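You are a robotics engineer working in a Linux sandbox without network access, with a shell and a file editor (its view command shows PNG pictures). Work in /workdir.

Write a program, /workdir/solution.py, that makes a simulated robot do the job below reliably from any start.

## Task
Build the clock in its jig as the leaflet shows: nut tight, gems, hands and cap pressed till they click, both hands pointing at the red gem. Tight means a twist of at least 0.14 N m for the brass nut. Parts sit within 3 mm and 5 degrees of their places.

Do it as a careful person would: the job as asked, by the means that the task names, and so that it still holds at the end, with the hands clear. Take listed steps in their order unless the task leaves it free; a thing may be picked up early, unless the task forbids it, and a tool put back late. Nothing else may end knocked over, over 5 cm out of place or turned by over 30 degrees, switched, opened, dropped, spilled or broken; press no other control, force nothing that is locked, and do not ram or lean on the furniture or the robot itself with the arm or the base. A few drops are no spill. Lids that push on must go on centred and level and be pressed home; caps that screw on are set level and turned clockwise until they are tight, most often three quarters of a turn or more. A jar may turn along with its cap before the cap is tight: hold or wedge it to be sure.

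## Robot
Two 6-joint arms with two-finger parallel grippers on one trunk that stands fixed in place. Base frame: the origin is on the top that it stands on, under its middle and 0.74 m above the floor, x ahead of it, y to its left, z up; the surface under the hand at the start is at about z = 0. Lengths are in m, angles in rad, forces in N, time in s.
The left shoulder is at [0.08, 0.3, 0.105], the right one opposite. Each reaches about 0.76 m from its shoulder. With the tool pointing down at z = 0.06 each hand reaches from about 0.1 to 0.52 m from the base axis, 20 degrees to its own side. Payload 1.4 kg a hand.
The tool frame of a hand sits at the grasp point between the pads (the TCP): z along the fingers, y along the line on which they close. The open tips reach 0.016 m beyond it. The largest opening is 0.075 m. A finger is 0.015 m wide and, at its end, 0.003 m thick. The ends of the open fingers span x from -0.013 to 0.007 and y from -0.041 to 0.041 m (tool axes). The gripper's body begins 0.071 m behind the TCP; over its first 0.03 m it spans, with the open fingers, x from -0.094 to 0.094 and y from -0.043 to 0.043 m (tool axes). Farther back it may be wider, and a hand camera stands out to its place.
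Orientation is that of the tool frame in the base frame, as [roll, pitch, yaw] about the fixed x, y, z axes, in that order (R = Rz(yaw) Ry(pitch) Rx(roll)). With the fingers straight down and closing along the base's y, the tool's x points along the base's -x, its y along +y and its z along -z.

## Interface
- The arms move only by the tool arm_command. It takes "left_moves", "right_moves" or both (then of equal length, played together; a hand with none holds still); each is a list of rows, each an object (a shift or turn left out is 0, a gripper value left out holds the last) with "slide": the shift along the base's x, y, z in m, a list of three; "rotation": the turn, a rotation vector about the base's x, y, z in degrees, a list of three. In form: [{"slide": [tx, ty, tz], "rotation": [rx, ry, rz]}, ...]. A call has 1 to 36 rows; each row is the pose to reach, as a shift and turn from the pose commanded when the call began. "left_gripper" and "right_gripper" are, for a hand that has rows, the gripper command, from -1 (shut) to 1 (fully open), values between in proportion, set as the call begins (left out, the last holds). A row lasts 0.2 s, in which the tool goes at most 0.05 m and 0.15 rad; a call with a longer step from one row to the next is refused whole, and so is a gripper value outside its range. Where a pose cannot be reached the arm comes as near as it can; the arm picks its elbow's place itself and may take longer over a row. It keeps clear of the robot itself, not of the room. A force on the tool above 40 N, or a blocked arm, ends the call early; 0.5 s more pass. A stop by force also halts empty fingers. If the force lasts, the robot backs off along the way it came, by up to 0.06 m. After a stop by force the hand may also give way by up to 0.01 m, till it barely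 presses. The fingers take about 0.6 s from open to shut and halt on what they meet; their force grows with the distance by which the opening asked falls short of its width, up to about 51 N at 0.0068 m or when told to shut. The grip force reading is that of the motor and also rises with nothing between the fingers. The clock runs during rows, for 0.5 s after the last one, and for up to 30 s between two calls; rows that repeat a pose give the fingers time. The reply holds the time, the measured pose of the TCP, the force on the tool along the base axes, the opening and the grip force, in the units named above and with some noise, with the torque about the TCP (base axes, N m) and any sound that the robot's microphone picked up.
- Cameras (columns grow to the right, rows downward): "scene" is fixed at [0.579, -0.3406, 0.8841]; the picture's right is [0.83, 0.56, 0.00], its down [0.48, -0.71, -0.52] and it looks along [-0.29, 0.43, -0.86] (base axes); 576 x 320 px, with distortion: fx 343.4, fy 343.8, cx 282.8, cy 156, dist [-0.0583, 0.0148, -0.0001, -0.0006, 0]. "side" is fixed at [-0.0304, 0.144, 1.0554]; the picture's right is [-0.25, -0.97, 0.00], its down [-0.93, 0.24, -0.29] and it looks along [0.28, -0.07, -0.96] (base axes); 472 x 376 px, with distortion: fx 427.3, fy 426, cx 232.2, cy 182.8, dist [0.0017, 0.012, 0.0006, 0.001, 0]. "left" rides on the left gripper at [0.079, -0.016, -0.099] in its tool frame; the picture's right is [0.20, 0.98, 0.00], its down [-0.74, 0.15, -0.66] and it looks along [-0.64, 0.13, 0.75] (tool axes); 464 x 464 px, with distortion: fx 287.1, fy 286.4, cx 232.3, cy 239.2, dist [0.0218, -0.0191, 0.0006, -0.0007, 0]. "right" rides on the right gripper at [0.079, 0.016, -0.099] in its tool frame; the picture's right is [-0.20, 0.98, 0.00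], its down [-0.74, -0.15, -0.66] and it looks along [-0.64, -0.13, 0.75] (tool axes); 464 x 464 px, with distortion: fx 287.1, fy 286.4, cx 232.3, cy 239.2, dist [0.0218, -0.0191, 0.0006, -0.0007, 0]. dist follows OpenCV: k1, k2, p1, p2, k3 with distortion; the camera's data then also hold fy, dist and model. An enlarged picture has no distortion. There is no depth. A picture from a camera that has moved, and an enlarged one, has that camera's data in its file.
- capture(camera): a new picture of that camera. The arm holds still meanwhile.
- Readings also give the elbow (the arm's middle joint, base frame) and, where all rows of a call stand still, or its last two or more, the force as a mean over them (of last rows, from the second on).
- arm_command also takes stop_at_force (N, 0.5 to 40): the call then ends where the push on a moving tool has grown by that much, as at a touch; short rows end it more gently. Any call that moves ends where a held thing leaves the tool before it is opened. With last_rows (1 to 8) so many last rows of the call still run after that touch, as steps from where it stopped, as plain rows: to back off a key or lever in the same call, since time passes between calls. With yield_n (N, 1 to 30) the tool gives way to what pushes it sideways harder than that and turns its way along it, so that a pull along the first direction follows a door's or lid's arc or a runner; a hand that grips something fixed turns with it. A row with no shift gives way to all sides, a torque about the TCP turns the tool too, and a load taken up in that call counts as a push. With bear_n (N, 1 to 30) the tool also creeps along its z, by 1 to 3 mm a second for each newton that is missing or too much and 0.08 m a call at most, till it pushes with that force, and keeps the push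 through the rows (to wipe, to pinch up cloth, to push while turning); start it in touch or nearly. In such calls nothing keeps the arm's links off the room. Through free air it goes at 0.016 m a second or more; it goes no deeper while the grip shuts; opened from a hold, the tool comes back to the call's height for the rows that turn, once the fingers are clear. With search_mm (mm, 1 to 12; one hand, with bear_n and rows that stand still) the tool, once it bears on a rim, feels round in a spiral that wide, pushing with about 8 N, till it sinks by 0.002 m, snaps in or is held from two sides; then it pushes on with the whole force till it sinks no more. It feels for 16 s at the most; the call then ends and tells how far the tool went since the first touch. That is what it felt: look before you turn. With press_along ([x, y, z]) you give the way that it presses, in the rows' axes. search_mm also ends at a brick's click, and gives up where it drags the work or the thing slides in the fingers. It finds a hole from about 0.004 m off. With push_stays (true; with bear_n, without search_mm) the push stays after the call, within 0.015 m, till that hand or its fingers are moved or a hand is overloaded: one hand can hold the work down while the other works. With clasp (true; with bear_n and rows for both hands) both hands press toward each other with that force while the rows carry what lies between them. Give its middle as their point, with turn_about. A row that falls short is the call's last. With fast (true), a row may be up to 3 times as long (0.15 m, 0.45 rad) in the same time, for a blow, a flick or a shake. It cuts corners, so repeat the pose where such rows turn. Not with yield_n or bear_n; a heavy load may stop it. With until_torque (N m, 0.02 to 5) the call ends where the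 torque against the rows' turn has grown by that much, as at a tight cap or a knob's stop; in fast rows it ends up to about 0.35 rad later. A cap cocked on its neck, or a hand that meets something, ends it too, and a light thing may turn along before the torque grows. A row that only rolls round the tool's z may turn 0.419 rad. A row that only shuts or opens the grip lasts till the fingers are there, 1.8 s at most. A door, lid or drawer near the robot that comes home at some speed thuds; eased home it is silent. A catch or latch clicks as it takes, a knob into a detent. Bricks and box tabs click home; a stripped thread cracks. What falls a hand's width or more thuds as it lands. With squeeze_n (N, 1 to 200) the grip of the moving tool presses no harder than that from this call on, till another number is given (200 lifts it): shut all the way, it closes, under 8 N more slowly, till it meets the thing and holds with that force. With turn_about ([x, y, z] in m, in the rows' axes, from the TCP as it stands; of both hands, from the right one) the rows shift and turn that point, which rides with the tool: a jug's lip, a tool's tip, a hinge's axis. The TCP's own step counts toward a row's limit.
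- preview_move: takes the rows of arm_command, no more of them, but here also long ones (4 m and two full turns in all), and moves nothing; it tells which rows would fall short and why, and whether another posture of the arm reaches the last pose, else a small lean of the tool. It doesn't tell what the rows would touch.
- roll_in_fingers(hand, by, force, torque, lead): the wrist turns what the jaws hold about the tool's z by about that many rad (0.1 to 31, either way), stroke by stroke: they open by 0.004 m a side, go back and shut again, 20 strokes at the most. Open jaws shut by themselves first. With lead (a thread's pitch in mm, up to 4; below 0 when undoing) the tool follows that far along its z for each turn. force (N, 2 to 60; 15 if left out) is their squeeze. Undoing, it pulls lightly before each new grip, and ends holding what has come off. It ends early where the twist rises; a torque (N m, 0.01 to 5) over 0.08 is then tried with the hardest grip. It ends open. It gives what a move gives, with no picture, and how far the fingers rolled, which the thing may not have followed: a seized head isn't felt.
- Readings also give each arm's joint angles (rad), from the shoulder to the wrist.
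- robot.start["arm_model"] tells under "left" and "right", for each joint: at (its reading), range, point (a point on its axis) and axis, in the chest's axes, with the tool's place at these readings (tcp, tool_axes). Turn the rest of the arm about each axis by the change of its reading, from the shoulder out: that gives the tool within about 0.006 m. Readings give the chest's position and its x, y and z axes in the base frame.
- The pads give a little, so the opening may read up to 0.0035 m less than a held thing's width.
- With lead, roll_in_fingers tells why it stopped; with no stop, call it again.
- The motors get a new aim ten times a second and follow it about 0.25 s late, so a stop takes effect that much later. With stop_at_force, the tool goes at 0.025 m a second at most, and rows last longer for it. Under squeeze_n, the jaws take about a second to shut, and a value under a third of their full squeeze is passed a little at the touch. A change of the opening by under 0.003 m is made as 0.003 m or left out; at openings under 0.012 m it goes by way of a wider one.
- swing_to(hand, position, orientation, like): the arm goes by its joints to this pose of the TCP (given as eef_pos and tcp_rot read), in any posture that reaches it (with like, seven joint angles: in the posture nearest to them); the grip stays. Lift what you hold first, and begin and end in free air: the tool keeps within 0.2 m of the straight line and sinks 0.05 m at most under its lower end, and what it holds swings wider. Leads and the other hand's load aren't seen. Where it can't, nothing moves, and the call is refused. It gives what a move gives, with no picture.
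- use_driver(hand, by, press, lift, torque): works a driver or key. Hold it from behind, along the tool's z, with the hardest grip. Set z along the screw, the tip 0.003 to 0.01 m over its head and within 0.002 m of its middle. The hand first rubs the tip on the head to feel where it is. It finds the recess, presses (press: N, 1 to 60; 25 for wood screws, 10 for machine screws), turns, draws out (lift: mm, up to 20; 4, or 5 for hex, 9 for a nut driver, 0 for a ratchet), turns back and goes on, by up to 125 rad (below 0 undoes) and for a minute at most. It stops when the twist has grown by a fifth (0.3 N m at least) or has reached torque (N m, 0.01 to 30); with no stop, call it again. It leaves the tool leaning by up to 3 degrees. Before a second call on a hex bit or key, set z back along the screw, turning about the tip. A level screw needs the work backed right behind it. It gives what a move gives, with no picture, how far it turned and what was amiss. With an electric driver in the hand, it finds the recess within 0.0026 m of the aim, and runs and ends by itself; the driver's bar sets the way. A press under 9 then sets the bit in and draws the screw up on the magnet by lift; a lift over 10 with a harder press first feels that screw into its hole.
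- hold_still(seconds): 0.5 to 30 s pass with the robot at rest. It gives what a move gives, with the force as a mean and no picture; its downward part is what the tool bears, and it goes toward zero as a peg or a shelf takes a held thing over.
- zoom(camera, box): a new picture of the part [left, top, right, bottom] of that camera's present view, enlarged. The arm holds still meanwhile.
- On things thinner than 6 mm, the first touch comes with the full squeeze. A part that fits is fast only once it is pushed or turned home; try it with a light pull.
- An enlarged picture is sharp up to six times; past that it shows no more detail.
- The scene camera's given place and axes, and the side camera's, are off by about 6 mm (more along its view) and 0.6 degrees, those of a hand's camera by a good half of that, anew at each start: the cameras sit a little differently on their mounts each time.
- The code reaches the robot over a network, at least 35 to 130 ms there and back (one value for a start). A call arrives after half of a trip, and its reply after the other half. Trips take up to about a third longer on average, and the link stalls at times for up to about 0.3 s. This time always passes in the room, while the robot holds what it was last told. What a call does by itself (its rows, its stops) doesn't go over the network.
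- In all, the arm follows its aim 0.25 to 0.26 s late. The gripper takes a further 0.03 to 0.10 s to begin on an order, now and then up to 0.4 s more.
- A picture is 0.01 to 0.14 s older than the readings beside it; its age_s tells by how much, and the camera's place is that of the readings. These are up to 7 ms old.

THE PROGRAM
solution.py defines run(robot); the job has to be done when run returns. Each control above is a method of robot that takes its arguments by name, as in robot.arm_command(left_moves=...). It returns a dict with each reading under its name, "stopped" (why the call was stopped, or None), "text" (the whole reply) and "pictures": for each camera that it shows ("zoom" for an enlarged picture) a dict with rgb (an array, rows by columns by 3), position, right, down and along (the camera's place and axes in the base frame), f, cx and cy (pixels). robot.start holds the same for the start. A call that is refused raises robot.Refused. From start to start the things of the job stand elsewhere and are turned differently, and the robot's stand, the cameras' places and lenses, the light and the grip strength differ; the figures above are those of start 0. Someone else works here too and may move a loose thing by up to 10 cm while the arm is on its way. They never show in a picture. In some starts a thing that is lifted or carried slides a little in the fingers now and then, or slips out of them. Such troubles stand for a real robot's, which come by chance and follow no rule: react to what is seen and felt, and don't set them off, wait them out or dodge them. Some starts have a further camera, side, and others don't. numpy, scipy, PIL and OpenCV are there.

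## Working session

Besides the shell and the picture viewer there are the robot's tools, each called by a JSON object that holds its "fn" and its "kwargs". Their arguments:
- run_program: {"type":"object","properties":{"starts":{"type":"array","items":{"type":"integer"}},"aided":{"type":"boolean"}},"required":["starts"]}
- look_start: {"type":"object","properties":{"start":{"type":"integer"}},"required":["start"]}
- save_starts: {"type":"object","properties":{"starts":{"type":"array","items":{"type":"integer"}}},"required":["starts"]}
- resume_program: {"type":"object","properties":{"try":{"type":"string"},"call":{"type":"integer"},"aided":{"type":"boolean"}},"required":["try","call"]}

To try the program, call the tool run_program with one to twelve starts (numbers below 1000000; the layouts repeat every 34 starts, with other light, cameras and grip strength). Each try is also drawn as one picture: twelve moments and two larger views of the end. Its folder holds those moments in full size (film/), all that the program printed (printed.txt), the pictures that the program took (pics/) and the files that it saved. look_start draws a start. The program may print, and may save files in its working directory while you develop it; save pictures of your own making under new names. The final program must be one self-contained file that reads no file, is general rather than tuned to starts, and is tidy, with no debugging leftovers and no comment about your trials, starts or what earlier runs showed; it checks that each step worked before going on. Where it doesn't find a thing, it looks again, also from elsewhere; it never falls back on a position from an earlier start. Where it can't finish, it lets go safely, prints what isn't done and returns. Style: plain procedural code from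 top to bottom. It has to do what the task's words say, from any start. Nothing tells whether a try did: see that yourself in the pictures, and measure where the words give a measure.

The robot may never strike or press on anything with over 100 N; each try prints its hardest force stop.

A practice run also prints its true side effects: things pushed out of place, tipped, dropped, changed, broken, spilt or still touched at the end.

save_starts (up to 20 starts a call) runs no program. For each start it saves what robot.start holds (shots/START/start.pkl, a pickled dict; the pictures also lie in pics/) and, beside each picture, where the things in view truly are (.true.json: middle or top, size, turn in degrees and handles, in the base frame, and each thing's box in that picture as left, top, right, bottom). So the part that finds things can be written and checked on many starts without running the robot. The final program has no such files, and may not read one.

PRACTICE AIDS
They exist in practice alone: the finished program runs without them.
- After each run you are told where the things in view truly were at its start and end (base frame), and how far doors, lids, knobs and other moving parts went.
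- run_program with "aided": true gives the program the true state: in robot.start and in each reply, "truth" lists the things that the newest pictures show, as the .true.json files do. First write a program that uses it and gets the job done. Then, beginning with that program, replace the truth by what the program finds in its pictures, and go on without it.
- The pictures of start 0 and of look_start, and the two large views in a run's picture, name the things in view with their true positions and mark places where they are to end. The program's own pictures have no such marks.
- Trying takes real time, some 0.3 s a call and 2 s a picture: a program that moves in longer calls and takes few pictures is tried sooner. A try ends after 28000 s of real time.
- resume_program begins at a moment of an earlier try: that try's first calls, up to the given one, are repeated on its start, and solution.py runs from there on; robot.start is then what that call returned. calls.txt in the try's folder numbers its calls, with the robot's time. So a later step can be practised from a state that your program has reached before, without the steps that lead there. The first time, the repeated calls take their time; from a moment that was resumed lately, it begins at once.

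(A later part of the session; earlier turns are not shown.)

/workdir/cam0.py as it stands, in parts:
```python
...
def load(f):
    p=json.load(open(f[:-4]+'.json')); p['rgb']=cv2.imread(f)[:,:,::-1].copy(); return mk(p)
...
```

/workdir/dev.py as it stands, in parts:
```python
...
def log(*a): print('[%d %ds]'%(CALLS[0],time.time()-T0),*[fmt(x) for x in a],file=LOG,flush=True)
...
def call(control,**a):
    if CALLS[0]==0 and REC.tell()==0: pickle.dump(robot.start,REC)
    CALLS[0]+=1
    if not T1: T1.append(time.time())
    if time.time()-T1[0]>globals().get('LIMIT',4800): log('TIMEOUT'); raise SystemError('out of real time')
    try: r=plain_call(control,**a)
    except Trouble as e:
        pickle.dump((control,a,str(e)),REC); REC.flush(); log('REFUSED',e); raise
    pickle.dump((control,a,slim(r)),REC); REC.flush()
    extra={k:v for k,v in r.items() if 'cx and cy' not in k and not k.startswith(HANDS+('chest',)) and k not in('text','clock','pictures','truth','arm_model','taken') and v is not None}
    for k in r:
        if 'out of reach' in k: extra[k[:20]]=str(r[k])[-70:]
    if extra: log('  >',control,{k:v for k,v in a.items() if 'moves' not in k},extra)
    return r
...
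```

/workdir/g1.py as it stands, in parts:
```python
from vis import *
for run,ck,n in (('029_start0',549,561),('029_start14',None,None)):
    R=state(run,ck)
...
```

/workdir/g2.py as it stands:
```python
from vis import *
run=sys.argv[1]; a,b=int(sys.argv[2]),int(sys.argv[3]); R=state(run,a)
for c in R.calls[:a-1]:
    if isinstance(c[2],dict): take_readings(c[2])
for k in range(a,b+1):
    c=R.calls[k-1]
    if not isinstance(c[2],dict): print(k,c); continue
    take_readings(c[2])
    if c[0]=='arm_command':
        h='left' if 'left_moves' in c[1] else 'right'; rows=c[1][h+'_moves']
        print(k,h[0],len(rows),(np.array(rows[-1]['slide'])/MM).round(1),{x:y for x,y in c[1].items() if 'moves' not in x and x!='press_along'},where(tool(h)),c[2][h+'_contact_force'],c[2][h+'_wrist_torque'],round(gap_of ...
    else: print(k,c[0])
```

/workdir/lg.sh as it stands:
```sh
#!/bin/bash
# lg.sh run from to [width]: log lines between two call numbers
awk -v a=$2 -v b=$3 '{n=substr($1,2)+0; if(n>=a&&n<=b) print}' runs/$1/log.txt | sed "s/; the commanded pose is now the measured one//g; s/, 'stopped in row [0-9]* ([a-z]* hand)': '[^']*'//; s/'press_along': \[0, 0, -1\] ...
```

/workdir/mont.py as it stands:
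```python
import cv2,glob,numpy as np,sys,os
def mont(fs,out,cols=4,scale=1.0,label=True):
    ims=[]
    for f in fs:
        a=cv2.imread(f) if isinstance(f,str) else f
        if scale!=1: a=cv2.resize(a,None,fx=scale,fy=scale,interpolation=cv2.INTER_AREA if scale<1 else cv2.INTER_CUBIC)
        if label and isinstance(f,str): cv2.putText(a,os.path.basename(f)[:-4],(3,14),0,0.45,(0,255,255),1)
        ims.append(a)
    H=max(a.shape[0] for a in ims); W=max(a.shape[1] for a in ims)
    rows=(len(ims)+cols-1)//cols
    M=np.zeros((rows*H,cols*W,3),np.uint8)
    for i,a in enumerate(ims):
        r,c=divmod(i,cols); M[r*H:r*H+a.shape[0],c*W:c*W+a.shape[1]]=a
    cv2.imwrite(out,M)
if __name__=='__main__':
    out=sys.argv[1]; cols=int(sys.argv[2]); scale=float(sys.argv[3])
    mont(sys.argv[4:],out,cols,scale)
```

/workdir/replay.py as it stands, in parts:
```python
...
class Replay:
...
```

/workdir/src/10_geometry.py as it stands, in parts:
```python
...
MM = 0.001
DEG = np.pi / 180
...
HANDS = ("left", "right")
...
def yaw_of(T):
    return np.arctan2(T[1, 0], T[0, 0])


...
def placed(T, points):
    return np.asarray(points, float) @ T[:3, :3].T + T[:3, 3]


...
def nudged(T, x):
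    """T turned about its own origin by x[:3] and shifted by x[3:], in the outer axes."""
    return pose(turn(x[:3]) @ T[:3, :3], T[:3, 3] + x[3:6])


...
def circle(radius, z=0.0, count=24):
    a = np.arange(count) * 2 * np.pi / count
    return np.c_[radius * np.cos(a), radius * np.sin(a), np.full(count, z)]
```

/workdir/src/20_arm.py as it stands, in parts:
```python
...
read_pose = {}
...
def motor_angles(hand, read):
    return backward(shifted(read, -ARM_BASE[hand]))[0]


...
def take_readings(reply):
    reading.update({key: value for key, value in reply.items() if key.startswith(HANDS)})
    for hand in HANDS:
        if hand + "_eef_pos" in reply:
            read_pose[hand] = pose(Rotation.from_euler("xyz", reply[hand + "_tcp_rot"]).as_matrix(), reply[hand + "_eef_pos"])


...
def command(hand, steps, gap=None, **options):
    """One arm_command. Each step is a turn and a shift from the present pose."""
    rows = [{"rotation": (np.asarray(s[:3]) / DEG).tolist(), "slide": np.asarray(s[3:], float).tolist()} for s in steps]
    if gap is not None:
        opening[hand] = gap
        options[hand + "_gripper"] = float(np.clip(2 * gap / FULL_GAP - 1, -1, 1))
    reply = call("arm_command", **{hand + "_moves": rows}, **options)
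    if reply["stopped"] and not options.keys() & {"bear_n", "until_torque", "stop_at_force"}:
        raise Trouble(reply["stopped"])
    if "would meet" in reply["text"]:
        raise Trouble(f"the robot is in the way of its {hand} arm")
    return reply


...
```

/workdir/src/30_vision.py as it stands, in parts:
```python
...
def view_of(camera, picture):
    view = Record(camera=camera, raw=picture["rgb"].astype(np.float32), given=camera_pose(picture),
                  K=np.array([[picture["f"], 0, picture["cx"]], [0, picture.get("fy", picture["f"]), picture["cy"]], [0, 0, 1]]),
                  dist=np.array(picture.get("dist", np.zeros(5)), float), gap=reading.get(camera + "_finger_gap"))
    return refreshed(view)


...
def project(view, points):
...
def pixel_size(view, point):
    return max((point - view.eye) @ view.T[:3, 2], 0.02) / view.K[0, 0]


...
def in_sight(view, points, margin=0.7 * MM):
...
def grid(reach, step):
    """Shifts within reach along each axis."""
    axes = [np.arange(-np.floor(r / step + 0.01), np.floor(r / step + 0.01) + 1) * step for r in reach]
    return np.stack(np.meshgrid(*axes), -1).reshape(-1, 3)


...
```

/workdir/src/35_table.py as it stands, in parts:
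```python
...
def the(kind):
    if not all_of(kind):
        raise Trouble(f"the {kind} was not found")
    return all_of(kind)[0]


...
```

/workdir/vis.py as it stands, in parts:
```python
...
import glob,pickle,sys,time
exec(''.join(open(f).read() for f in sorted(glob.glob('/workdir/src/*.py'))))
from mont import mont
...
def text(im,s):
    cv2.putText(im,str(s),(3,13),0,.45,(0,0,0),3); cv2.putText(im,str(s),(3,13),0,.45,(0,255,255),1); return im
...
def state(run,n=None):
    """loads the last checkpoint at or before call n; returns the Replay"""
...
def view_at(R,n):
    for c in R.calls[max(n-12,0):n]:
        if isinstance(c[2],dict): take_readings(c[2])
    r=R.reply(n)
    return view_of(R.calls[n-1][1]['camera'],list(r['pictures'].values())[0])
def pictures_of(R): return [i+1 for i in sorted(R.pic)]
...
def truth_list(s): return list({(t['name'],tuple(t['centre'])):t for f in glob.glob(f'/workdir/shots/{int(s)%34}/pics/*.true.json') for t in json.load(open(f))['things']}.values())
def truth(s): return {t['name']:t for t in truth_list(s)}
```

View /workdir/v/a.png

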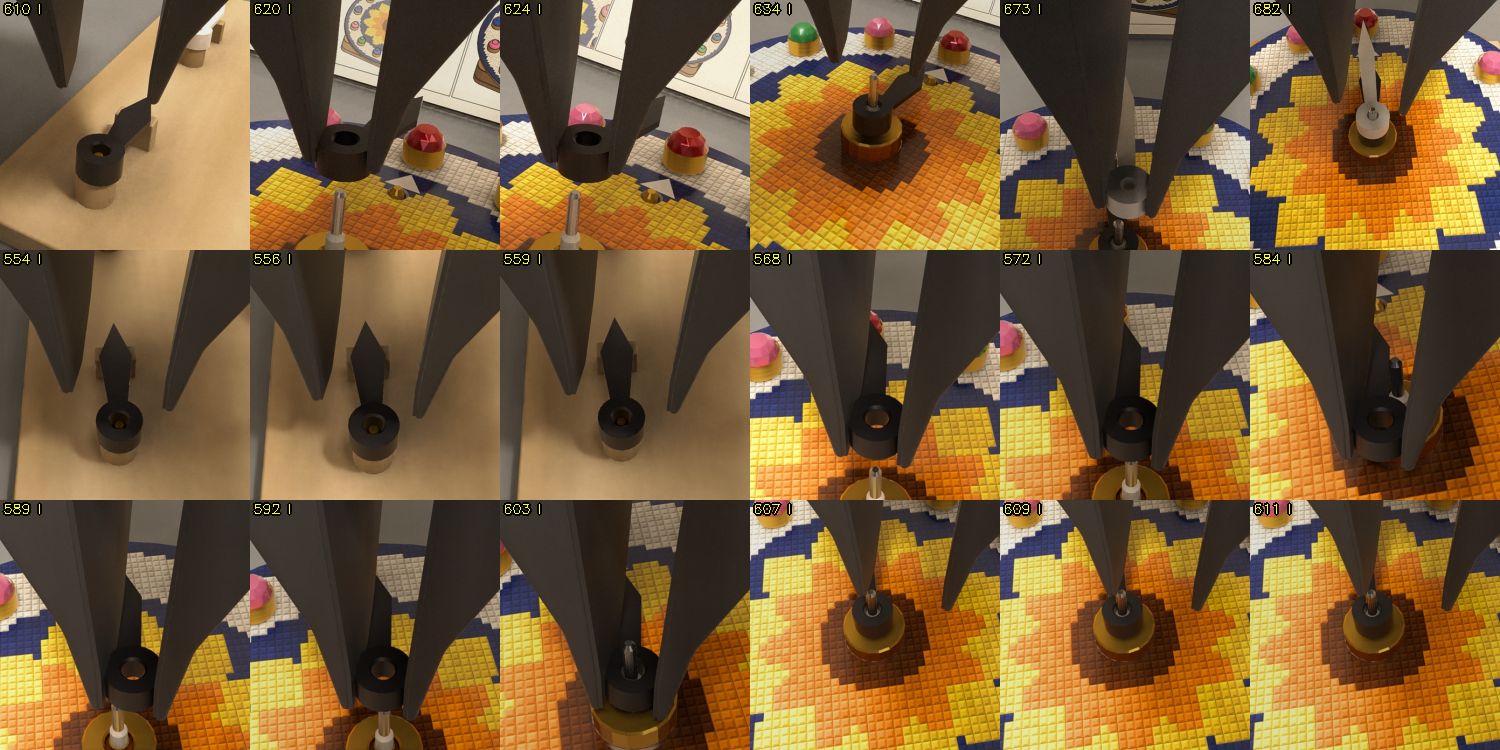

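```bash
cd /workdir && ./lg.sh 029_start6 560 612 150 | grep -v "search\|in hand\|lies" | sed "s/ hand//g; s/arm_command//" | cut -c1-120; python3 g2.py 029_start6 570 577 | cut -c1-150; python3 g2.py 029_start6 593 597 | cut -c1-150;  python3 - <<'E'
from vis import *
R=state('029_start6',550); print(R.calls[575][2]['text'][-900:])
E
```

```text
[563 1672s] gap 12.2 r[0.2,0.2,0.1] s[-0.9,0.5,0.0]
[567 1683s] host dial q 0.54 r[-0.1,0.1,0.3] s[-2.0,1.0,-2.1]
[568 1683s] off [1.6,-0.8,33.7] 3.74
[570 1687s] settled [0.6,-1.2,28.2]
[571 1687s] host dial q 0.52 r[0.1,0.2,-0.5] s[-1.0,-0.9,0.6]
[572 1688s] off [1.1,-0.2,28.2] 0.73
[573 1689s] settled [-0.2,-0.4,24.9]
[574 1697s] sunk to [-2.3,-0.0,19.2] [-0.7,-1.2,3.7]
[575 1708s] sunk to [-2.3,0.3,19.0] [0.5,-0.5,6.5]
[576 1779s] sunk to [-10.0,6.3,1.4] [0.6,-0.8,4.4]
[577 1791s] pressed to [-12.2,6.4,-2.9] [4.0,0.0,27.4]
[578 1797s] relaxed to [-9.3,6.6,2.7] [-0.1,0.0,-0.3]
[579 1873s] pressed to [-9.1,4.0,1.3] [3.6,3.4,12.0]
[580 1880s] relaxed to [-9.4,3.4,2.7] [-0.8,4.4,-1.4]
[581 1893s] pressed to [-10.7,3.6,-2.6] [4.3,2.0,28.1]
[582 1900s] relaxed to [-9.4,3.2,2.7] [-0.6,3.9,0.1]
[583 1900s] host dial q 0.56 r[-0.3,0.1,-0.0] s[-0.7,-3.2,-0.1]
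[584 1901s] no click at [-9.0,6.0,2.9]
[585 1905s] TROUBLE in set_in the hour does not find its way in True
[585 1905s] TROUBLE hour the hour does not find its way in
[588 1911s] host dial q 0.52 r[0.2,-0.2,0.2] s[1.0,3.0,-0.6]
[589 1912s] off [-3.3,-4.2,32.9] 0.69
[590 1914s] settled [0.6,0.0,29.4]
[591 1914s] host dial q 0.52 r[-0.0,-0.0,-0.0] s[0.2,-0.1,0.1]
[592 1914s] off [0.2,0.0,29.5] 0.68
[594 1918s] settled [-0.1,0.2,22.2]
[595 1922s] sunk to [0.4,-0.2,5.0] [0.1,-0.6,1.7]
[596 1936s] pressed to [-2.3,0.1,-2.5] [2.7,-1.5,28.9]
[597 1943s] relaxed to [0.3,0.2,2.7] [-2.9,-1.1,0.8]
[598 2026s] pressed to [-0.4,-2.3,1.7] [3.7,1.3,10.8]
[599 2032s] relaxed to [-0.5,-2.9,2.6] [-2.1,4.2,-0.5]
[600 2046s] pressed to [-2.1,-2.7,-2.4] [4.7,2.3,28.3]
[601 2053s] relaxed to [-0.3,-2.9,2.5] [-1.4,3.3,-1.0]
[602 2054s] host dial q 0.54 r[-0.2,0.2,-0.1] s[-0.7,-2.8,0.3]
[603 2054s] no click at [0.0,-0.4,3.0]
[606 2064s] host dial q 0.53 r[0.2,-0.1,0.0] s[0.0,1.2,0.4]
[608 2065s] host dial q 0.53 r[0.0,0.0,-0.0] s[-0.0,0.1,0.0]
[610 2066s] host dial q 0.52 r[-0.0,-0.0,-0.0] s[-0.0,-0.1,-0.0]
[611 2066s] placed False
570 l 3 [-2.4  0.9  1.2] {} (334.0 325.5 96.8 y160.9 t177.9) [-0.3, 0.0, 0.1] [-0.04, 0.0, 0.04] 12.2  
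571 capture
572 zoom
573 l 3 [-1.   0.2 -4.7] {} (332.6 325.2 93.8 y160.5 t177.3) [0.0, -1.0, 1.0] [-0.04, 0.02, -0.01] 12.2  
574 l 10 [0. 0. 0.] {'bear_n': 5} (330.5 325.5 88.1 y160.3 t176.8) [-0.7, -1.2, 3.7] [-0.03, -0.05, 0.02] 12.2  
575 l 10 [0. 0. 0.] {'bear_n': 5} (330.5 325.8 87.9 y160.3 t176.8) [0.5, -0.5, 6.5] [-0.01, -0.01, 0.01] 12.2  
576 l 4 [0. 0. 0.] {'bear_n': 5, 'search_mm': 6} (322.7 331.7 70.3 y160.1 t176.9) [0.6, -0.8, 4.4] [-0.08, -0.03, 0.0] 12.2  stopped in row 4 (left ha
577 l 10 [0. 0. 0.] {'bear_n': 28} (320.5 331.7 66.0 y160.1 t176.8) [4.0, 0.0, 27.4] [-0.29, -0.13, 0.08] 12.2  
593 l 3 [-0.2  0.2 -6. ] {} (334.0 326.3 92.1 y160.2 t177.9) [-0.8, 0.0, 1.8] [0.03, 0.01, 0.05] 12.2  
594 l 3 [-0.9 -0.9 -0.3] {} (333.0 325.6 90.5 y160.1 t177.9) [2.0, 0.4, 0.2] [0.02, 0.01, 0.02] 12.2  
595 l 10 [0. 0. 0.] {'bear_n': 5} (333.3 325.2 73.3 y160.1 t178.1) [0.1, -0.6, 1.7] [0.01, 0.04, -0.01] 12.2  
596 l 10 [0. 0. 0.] {'bear_n': 28} (330.7 325.5 65.8 y160.0 t178.1) [2.7, -1.5, 28.9] [0.04, -0.08, 0.03] 12.2  
597 l 5 [0. 0. 0.] {'bear_n': 1} (333.3 325.5 70.9 y160.0 t178.3) [-2.9, -1.1, 0.8] [0.02, -0.03, 0.02] 12.2  
t_torque: [-0.08, -0.03, 0.0]
left_finger_gap: 0.0122
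left_grasp_force: 56.5
left_joint angles: [-0.054, 0.19, 0.0, 1.848, 1.133, 1.606, -0.361]
left_elbow: [0.1299, 0.3039, 0.3639]
right_eef_pos: [0.0607, -0.4616, 0.1631]
right_tcp_rot: [-3.138, 0.245, 1.581]
right_contact_force: [-0.6, 0.2, 0.2]
right_mean force: [0.02, 0.0, -0.06]
right_wrist_torque: [-0.01, 0.0, -0.02]
right_finger_gap: 0.075
right_grasp_force: 0.1
right_joint angles: [-1.566, -0.463, 0.0, 2.011, 1.349, 1.573, -0.005]
right_elbow: [0.059, -0.202, 0.341]
left joints allow a turn about the tool's z of: [1.745, -2.618]
the left tool went since the first touch: [-0.0076, 0.0059, -0.018]
chest position: [0.0, -0.0, 0.1049]
chest axes: [[1.0, 0.0, 0.0001], [0.0, 1.0, 0.0001], [-0.0001, -0.0001, 1.0]]
stopped in row 4 (left hand): it sank and bears again, or is held from two sides; the commanded pose is now the measured one
```

```bash
cd /workdir && cat > g3.py <<'E'
from vis import *
import matplotlib; matplotlib.use('Agg'); import matplotlib.pyplot as plt
D=[]
for run in ('029_start3','029_start6','029_start9','029_start0'):
    R=Replay(run); take_readings(R.start); cmd={h:read_pose[h].copy() for h in HANDS}; valid={h:True for h in HANDS}
    for n,(c,a,r) in enumerate(R.calls,1):
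        if not isinstance(r,dict) or c!='arm_command': continue
        h='left' if 'left_moves' in a else 'right'; rows=a[h+'_moves']; before=motor_angles(h,read_pose[h]); take_readings(r)
        P=[cmd[h]]+[nudged(cmd[h],np.r_[np.array(x['rotation'])*DEG,x['slide']]) for x in rows]
        Q=np.array([motor_angles(h,p) for p in P]); cmd[h]=P[-1]; q=motor_angles(h,read_pose[h])
        if r['stopped'] or 'measured one' in r['text']: cmd[h]=read_pose[h].copy(); valid[h]='reset'; continue
        if 'bear_n' in a or 'out of reach' in r['text']: valid[h]=False
        if valid[h] is True and np.linalg.norm(r[h+'_contact_force'])<6: D.append((run[9:],h,n,len(rows),Q[-1]-Q[0],Q[-1]-q,q-before,q,Q[-1]-Q[max(len(Q)-5,0)]))
print(len(D))
fig,ax=plt.subplots(2,6,figsize=(18,7))
for j in range(6):
    for k,key in enumerate(sorted({d[:2] for d in D})):
        d=[x for x in D if x[:2]==key]
        ax[0,j].plot([np.clip(x[8][j]/DEG,-3,3) for x in d],[x[5][j]/DEG for x in d],'.',ms=4)
        ax[1,j].plot([x[4][j]/DEG for x in d if x[3]<6],[x[6][j]/DEG for x in d if x[3]<6],'.',ms=4)
    ax[1,j].set_xlim(-1.5,1.5); ax[1,j].set_ylim(-1.5,1.5); ax[0,j].set_ylim(-1.5,1.5); ax[0,j].grid(); ax[1,j].grid()
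plt.tight_layout(); plt.savefig('v/a.png',dpi=80)
E
python3 g3.py
```

```text
Traceback (most recent call last):
  File "/workdir/g3.py", line 2, in <module>
    import matplotlib; matplotlib.use('Agg'); import matplotlib.pyplot as plt
    ^^^^^^^^^^^^^^^^^
ModuleNotFoundError: No module named 'matplotlib'
```

View /workdir/v/a.png

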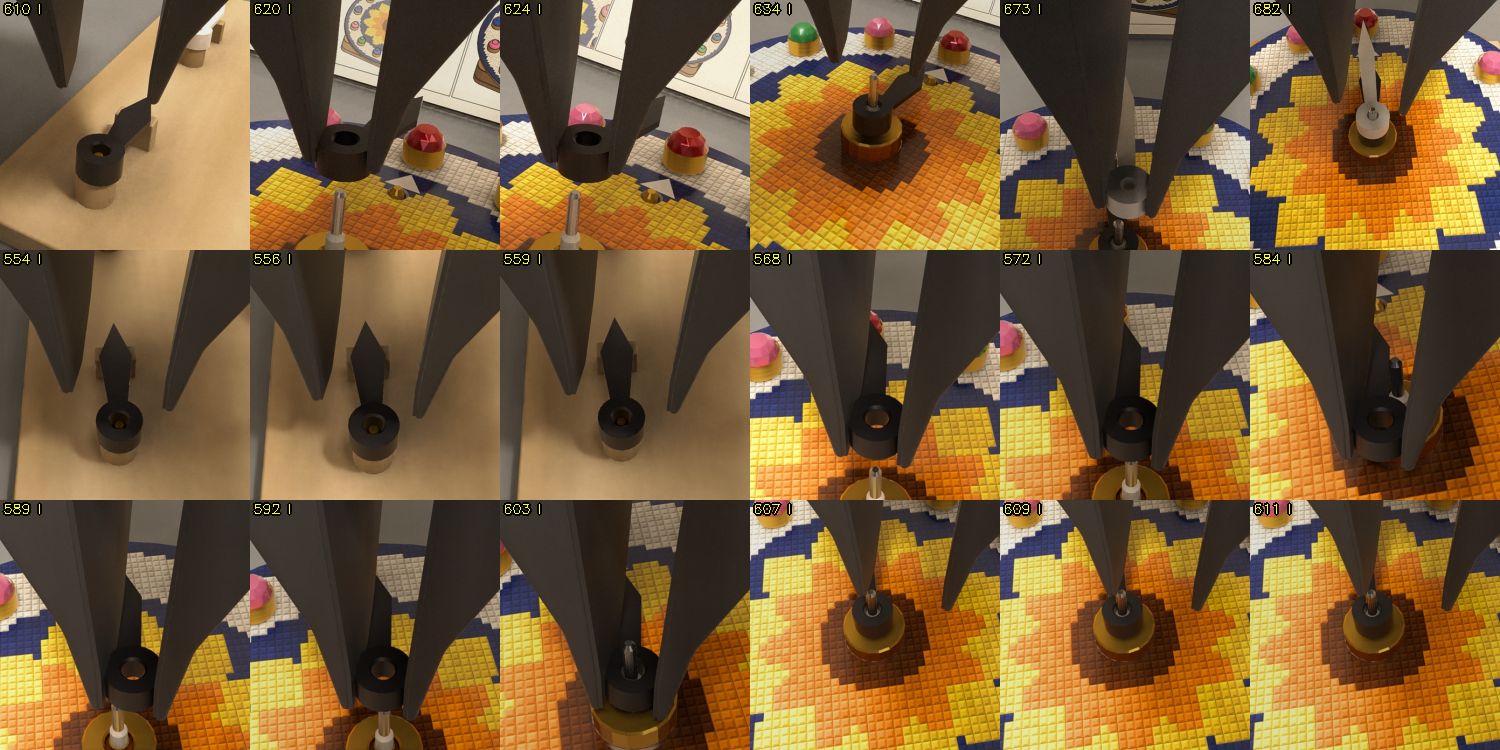

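```bash
cd /workdir && cat > plot.py <<'E'
import cv2,numpy as np
COL=[(200,0,0),(0,0,220),(0,150,0),(0,140,255),(160,0,160),(120,120,0),(0,0,0),(130,130,130)]
def panel(series,xl,yl,title='',size=240):
    im=np.full((size,size,3),255,np.uint8); f=lambda x,y:(int((x-xl[0])/(xl[1]-xl[0])*(size-1)),int((yl[1]-y)/(yl[1]-yl[0])*(size-1)))
    cv2.line(im,f(xl[0],0),f(xl[1],0),(200,200,200)); cv2.line(im,f(0,yl[0]),f(0,yl[1]),(200,200,200)); cv2.rectangle(im,(0,0),(size-1,size-1),(0,0,0))
    for k,(xs,ys) in enumerate(series):
        for x,y in zip(xs,ys): cv2.circle(im,f(x,y),1,COL[k%8],-1)
    cv2.putText(im,f'{title} x{xl} y{yl}',(3,12),0,.35,(0,0,0)); return im
E
python3 - <<'E'
s=open('g3.py').read()
s=s.replace("import matplotlib; matplotlib.use('Agg'); import matplotlib.pyplot as plt","from plot import panel")
s=s[:s.index('fig,ax')]+'''
keys=sorted({d[:2] for d in D}); G=[[x for x in D if x[:2]==k] for k in keys]
mont([panel([([np.clip(x[8][j]/DEG,-2.9,2.9) for x in d],[x[5][j]/DEG for x in d]) for d in G],(-3,3),(-1.5,1.5),'res%d'%j) for j in range(6)]+
     [panel([([x[4][j]/DEG for x in d if x[3]<6],[x[6][j]/DEG for x in d if x[3]<6]) for d in G],(-1.5,1.5),(-1.5,1.5),'did%d'%j) for j in range(6)],'v/a.png',6)
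'''
open('g3.py','w').write(s)
E
python3 g3.py
```

```text
415
```

View /workdir/v/a.png

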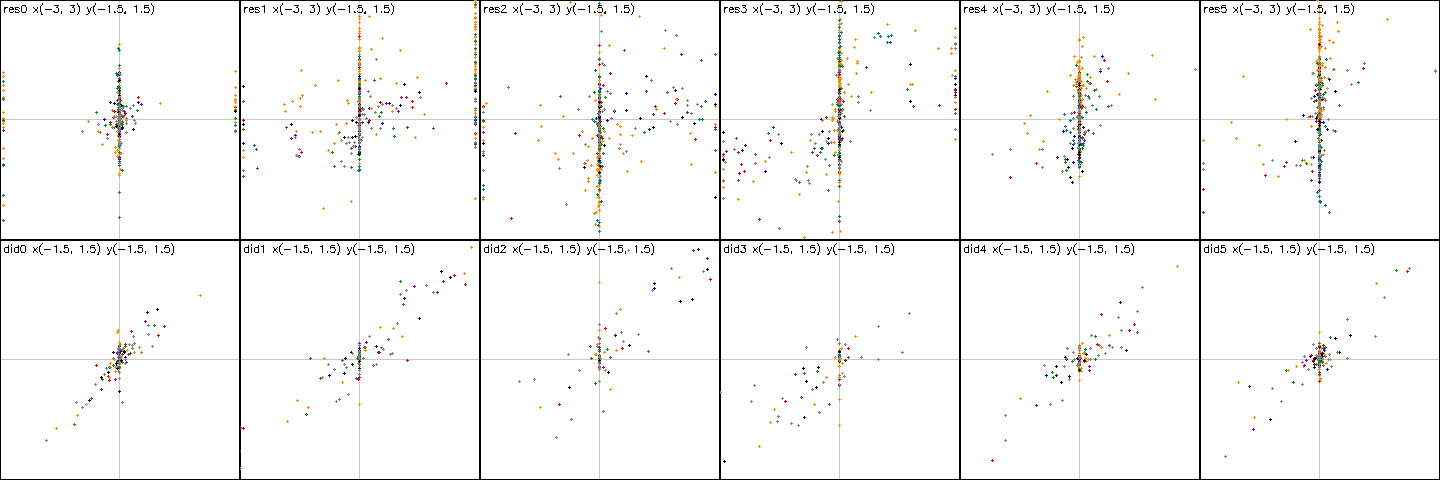

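```bash
cd /workdir && cat > g4.py <<'E'
from vis import *
ims=[]
for s in (0,1,2,3,6,9,14,19,20,25):
    R=state(f'029_start{s}',45); B=the('base').T
    xs,ys=np.meshgrid(np.arange(-100,220),np.arange(-340,-520,-1))
    P=np.c_[xs.ravel()*MM,ys.ravel()*MM,np.full(xs.size,0.012)]+[*B[:2,3],0]
    best=None
    for n in pictures_of(R):
        if n>42: break
        v=view_at(R,n)
        if v.camera!='right': continue
        k=in_sight(v,P[::50]).mean()/np.linalg.norm(v.eye-P.mean(0))
        if best is None or k>best[0]: best=(k,v)
    v=best[1]; im=np.ascontiguousarray(cv2.remap(v.raw,project(v,P).reshape(*xs.shape,2).astype(np.float32),None,cv2.INTER_LINEAR)[:,:,::-1].astype(np.uint8))
    for y in (425,440): cv2.line(im,(20,y-340),(319,y-340),(0,255,0),1)
    ims.append(text(im,f'{s} eye {((v.eye-B[:3,3])/MM).round()} yaw {yaw_of(B)/DEG:.0f}'))
mont(ims,'v/a.png',4)
out=[]
for s in range(34):
    L=truth_list(s); off=[0,0,100,100,100,200,200,100,200,0,200,0,0,0,0,200,50,200,0,-100,0,100,50,100,0,100,100,0,50,100,100,50,200,100][s]
    out+=[(s,t['name'][:6],int(t['centre'][0]*1000-336),int(t['centre'][1]*1000-130-off)) for t in L if t['centre'][1]*1000-130-off<-385]
print(out)
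E
python3 g4.py
```

```text
[(0, 'pink g', -17, -406), (2, 'centre', 127, -389), (2, 'green ', 57, -415), (3, 'centre', 68, -406), (4, 'centre', 73, -402), (7, 'centre', 91, -388), (8, 'centre', 16, -407), (9, 'centre', 62, -409), (12, 'pink g', 5, -392), (15, 'green ', -53, -398), (15, 'pink g', -133, -394), (16, 'centre', 49, -393), (20, 'centre', 81, -393), (25, 'centre', 59, -404), (28, 'centre', 72, -393)]
```

View /workdir/v/a.png

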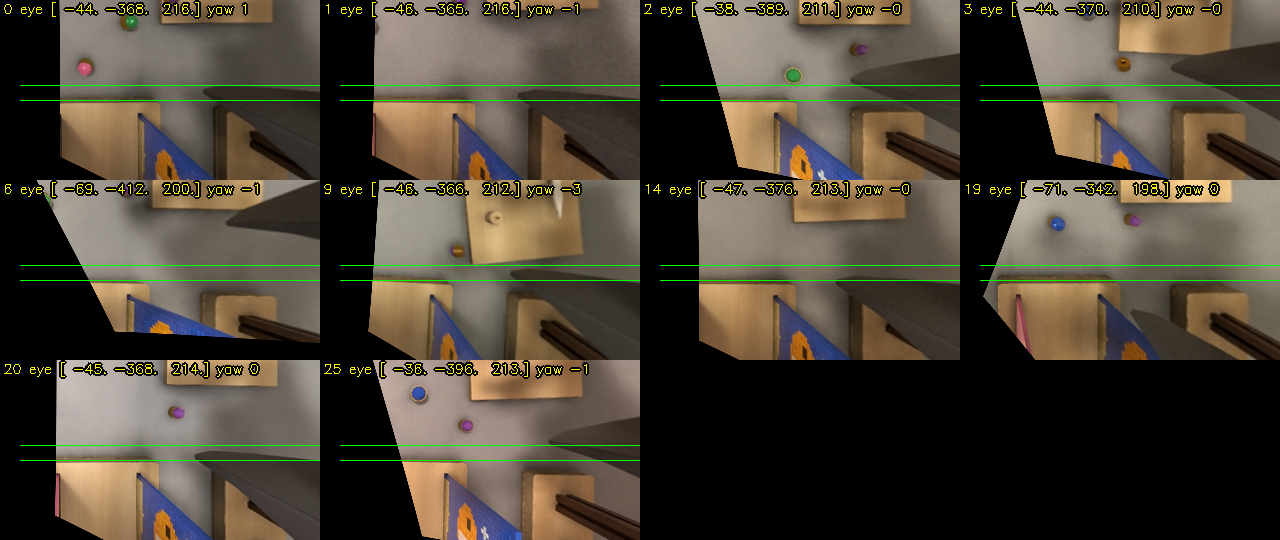

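```bash
cd /workdir && grep " survey \[" runs/029_start3/log.txt | head -1 | tr -d "'" | grep -o "(gem[^)]*)\|(cap[^)]*)"; grep " survey \[" runs/029_start9/log.txt | head -1 | tr -d "'" | grep -o "(gem[^)]*)\|(cap[^)]*)"; ./lg.sh 029_start3 683 1000 150 | awk '{print $1,$2,$3,$5,$6,$7}' | head -40 | tr '\n' ';' | cut -c1-1500; cat > g5.py <<'E'
from vis import *
ims=[]
for s,p in ((3,[.404,-.176,.006]),(9,[.398,-.279,.006])):
    R=state(f'029_start{s}'); B=the('base').T; tr=truth(s)
    p=np.array(tr['centre cap']['centre']); off=np.array([.336,.13+(0.1 if s==3 else 0),0]); p=placed(B,p-off)
    k=0
    for n in pictures_of(R):
        if R.calls[n-1][0]!='capture': continue
        v=view_at(R,n)
        if in_sight(v,p[None])[0] and pixel_size(v,p)<1.3*MM and k<8:
            k+=1; u=project(v,p); ims.append(text(cv2.resize(cv2.getRectSubPix(v.raw[:,:,::-1].astype(np.uint8),(60,60),tuple(map(float,u))),(180,180),interpolation=cv2.INTER_CUBIC)[::-1,::-1].copy(),f'{s}:{n} {pixel_size(v,p)/MM:.2f}'))
mont(ims,'v/a.png',8)
E
python3 g5.py
```

```text
(gem, (511.4 115.0 12.1 y-156.7 t134.0)
[684 1990s] search [240.0,190.7,0.0] 1 [];[686 1993s] search [280.0,190.7,44.6] 1 [];[688 1996s] search [160.0,190.7,0.0] 1 [];[690 2000s] search [240.0,310.7,0.0] 1 [];[690 2000s] search [120.0,270.7,0.0] 0 [];[692 2003s] search [360.0,150.7,44.6] 1 [];[694 2006s] search [280.0,310.7,14.8] 1 [];[696 2010s] search [80.0,190.7,0.0] 1 [];[698 2015s] search [160.0,310.7,0.0] 1 [];[700 2019s] search [200.0,30.7,0.0] 1 [];[702 2021s] search [80.0,70.7,0.0] 1 [];[706 2032s] search [240.0,-9.3,12.0] 1 [];[709 2041s] search [360.0,350.7,0.0] 1 [];[711 2043s] search [160.0,390.7,0.0] 1 [];[713 2047s] search [440.0,110.7,0.0] 1 [];[716 2057s] search [200.0,-49.3,0.0] 1 [];[718 2060s] search [80.0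,-9.3,0.0] 1 [];[722 2070s] search [400.0,350.7,0.0] 1 [];[724 2073s] search [200.0,430.7,0.0] 1 [];[726 2077s] search [480.0,70.7,0.0] 1 [];[728 2080s] search [440.0,390.7,0.0] 1 [];[732 2090s] search [80.0,-89.3,0.0] 1 [];[736 2099s] search [240.0,510.7,0.0] 1 [];[738 2104s] search [520.0,30.7,8.0] 1 [];[741 2114s] search [360.0,-129.3,0.0] 1 [];[744 2120s] search [40.0,470.7,0.0] 1 [];[747 2126s] search [440.0,-89.3,8.0] 1 [];[749 2129s] search [240.0,-169.3,0.0] 1 [];[751 2131s] search [280.0,-169.3,0.0] 1 [];[753 2133s] search [160.0,-169.3,0.0] 1 [];[756 2140s] search [280.0,550.7,0.0] 1 [];[760 2150s] search [80.0,-169.3,0.0] 1 [];[764 2158s] search [520.0,430.7,0.0] 1 [];[766 2162s] search [40.0,550.7,0.0] 1 [];[768 2164s] search [320.0,590.7,0.0] 1 [];[770 2166s] search [360.0,630.7,0.
```

View /workdir/v/a.png

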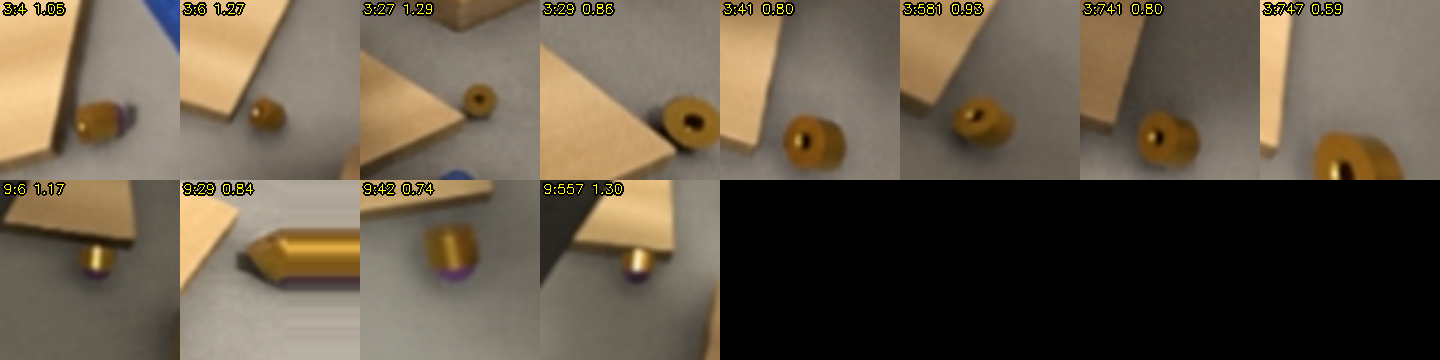

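```bash
cd /workdir && cat > g6.py <<'E'
from vis import *
ims=[]
OFF=[0,0,100,100,100,200,200,100,200,0,200,0,0,0,0,200,50,200,0,-100,0,100,50,100,0,100,100,0,50,100,100,50,200,100]
for s in range(34):
    st=pickle.load(open(f'shots/{s}/start.pkl','rb')); take_readings(st)
    ys,xs=np.meshgrid(np.arange(330,-330,-2.5),np.arange(300,60,-2.5))
    P=np.c_[xs.ravel()*MM+.336,(ys.ravel()+130+OFF[s])*MM,np.zeros(xs.size)]
    cams=[c for c in ('side','scene') if c in st['pictures']]
    def good(c):
        v=view_of(c,st['pictures'][c]); return in_sight(v,P[::30]).mean()*(v.eye[0]<.5)+.01*(c=='side')
    v=view_of(max(cams,key=good),st['pictures'][max(cams,key=good)])
    im=np.ascontiguousarray(cv2.remap(v.raw,project(v,P).reshape(*xs.shape,2).astype(np.float32),None,cv2.INTER_LINEAR)[:,:,::-1].astype(np.uint8))
    cv2.line(im,(int((330-290)/2.5),int((300-185)/2.5)),(int((330+190)/2.5),int((300-185)/2.5)),(0,255,0),1)
    ims.append(text(im,f'{s}'))
mont(ims,'v/a.png',5)
E
python3 g6.py
```

```text
(no output)
```

View /workdir/v/a.png

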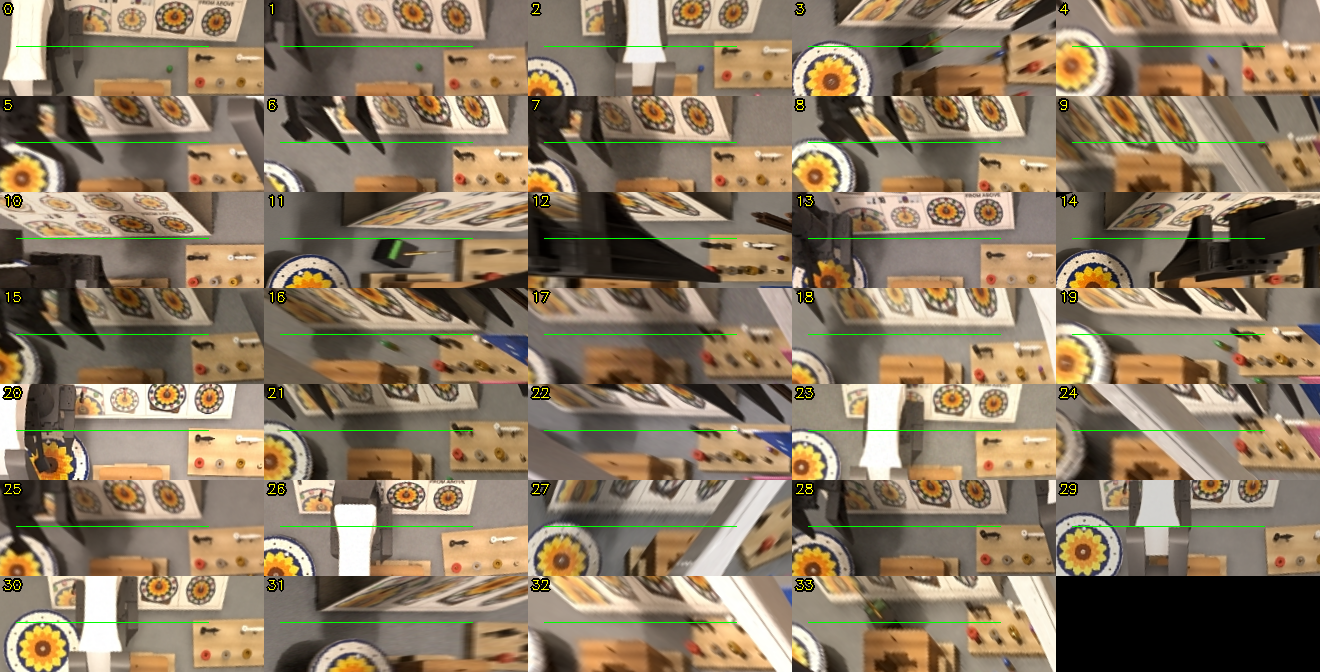

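```bash
cd /workdir && rm -rf src_old && cp -r src src_old && python3 - <<'E'
import re,glob
# were searches ever needed for movement / nut?
import collections
from replay import Replay
cnt=collections.Counter()
for s in (0,1,2,3,6,9,14,19,20,25):
    R=Replay(f'029_start{s}'); n0=[int(l[1:].split()[0]) for l in open(f'runs/029_start{s}/log.txt') if 'CHECKPOINT nut on' in l][0]
    print(s,[i+1 for i,c in enumerate(R.calls[:n0]) if 'search_mm' in c[1]],[l.split('sunk to')[1].split(']')[0] for l in open(f'runs/029_start{s}/log.txt') if 'sunk to' in l and int(l[1:].split()[0])<=n0])
E
cat > ed.py <<'E'
def sub(f,a,b,count=1):
    f='/workdir/src/'+f+'.py'; s=open(f).read(); assert s.count(a)>=1,(f,a); assert count!=1 or s.count(a)==1,(f,a,s.count(a)); open(f,'w').write(s.replace(a,b))
def swap(f,start,end,b):
    """replaces from `start` up to (not including) `end`"""
    f='/workdir/src/'+f+'.py'; s=open(f).read(); i=s.index(start); j=s.index(end,i+1) if end else len(s); open(f,'w').write(s[:i]+b+s[j:])
E
```

```text
0 [] [' [0.3, -0.0, 1.3', ' [2.0, 0.3, 5.2']
1 [76] [' [-0.1, -0.2, 18.2', ' [-0.1, -0.3, 18.4', ' [1.3, -0.3, 1.2', ' [3.5, 2.6, 6.8']
2 [] [' [0.4, 0.2, 1.2', ' [-0.0, 0.7, 5.4']
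3 [] [' [-0.1, 0.2, 1.9', ' [0.7, 2.6, 4.7']
6 [] [' [1.1, 0.2, 3.0', ' [0.3, -0.5, 5.3']
9 [175] [' [-0.1, -0.6, 1.0', ' [0.3, -0.9, 25.3', ' [0.9, -1.1, 17.5', ' [3.4, 0.7, 2.8']
14 [] [' [0.5, -0.1, 2.5', ' [0.5, 1.3, 5.4']
19 [] [' [-0.4, -0.2, -0.1', ' [-0.1, 0.2, 4.4']
20 [] [' [0.5, -0.1, 1.6', ' [-1.4, -0.2, 4.7']
25 [] [' [0.6, 0.7, 4.7', ' [1.1, 0.8, 0.4', ' [-0.1, 1.6, 4.6']
```

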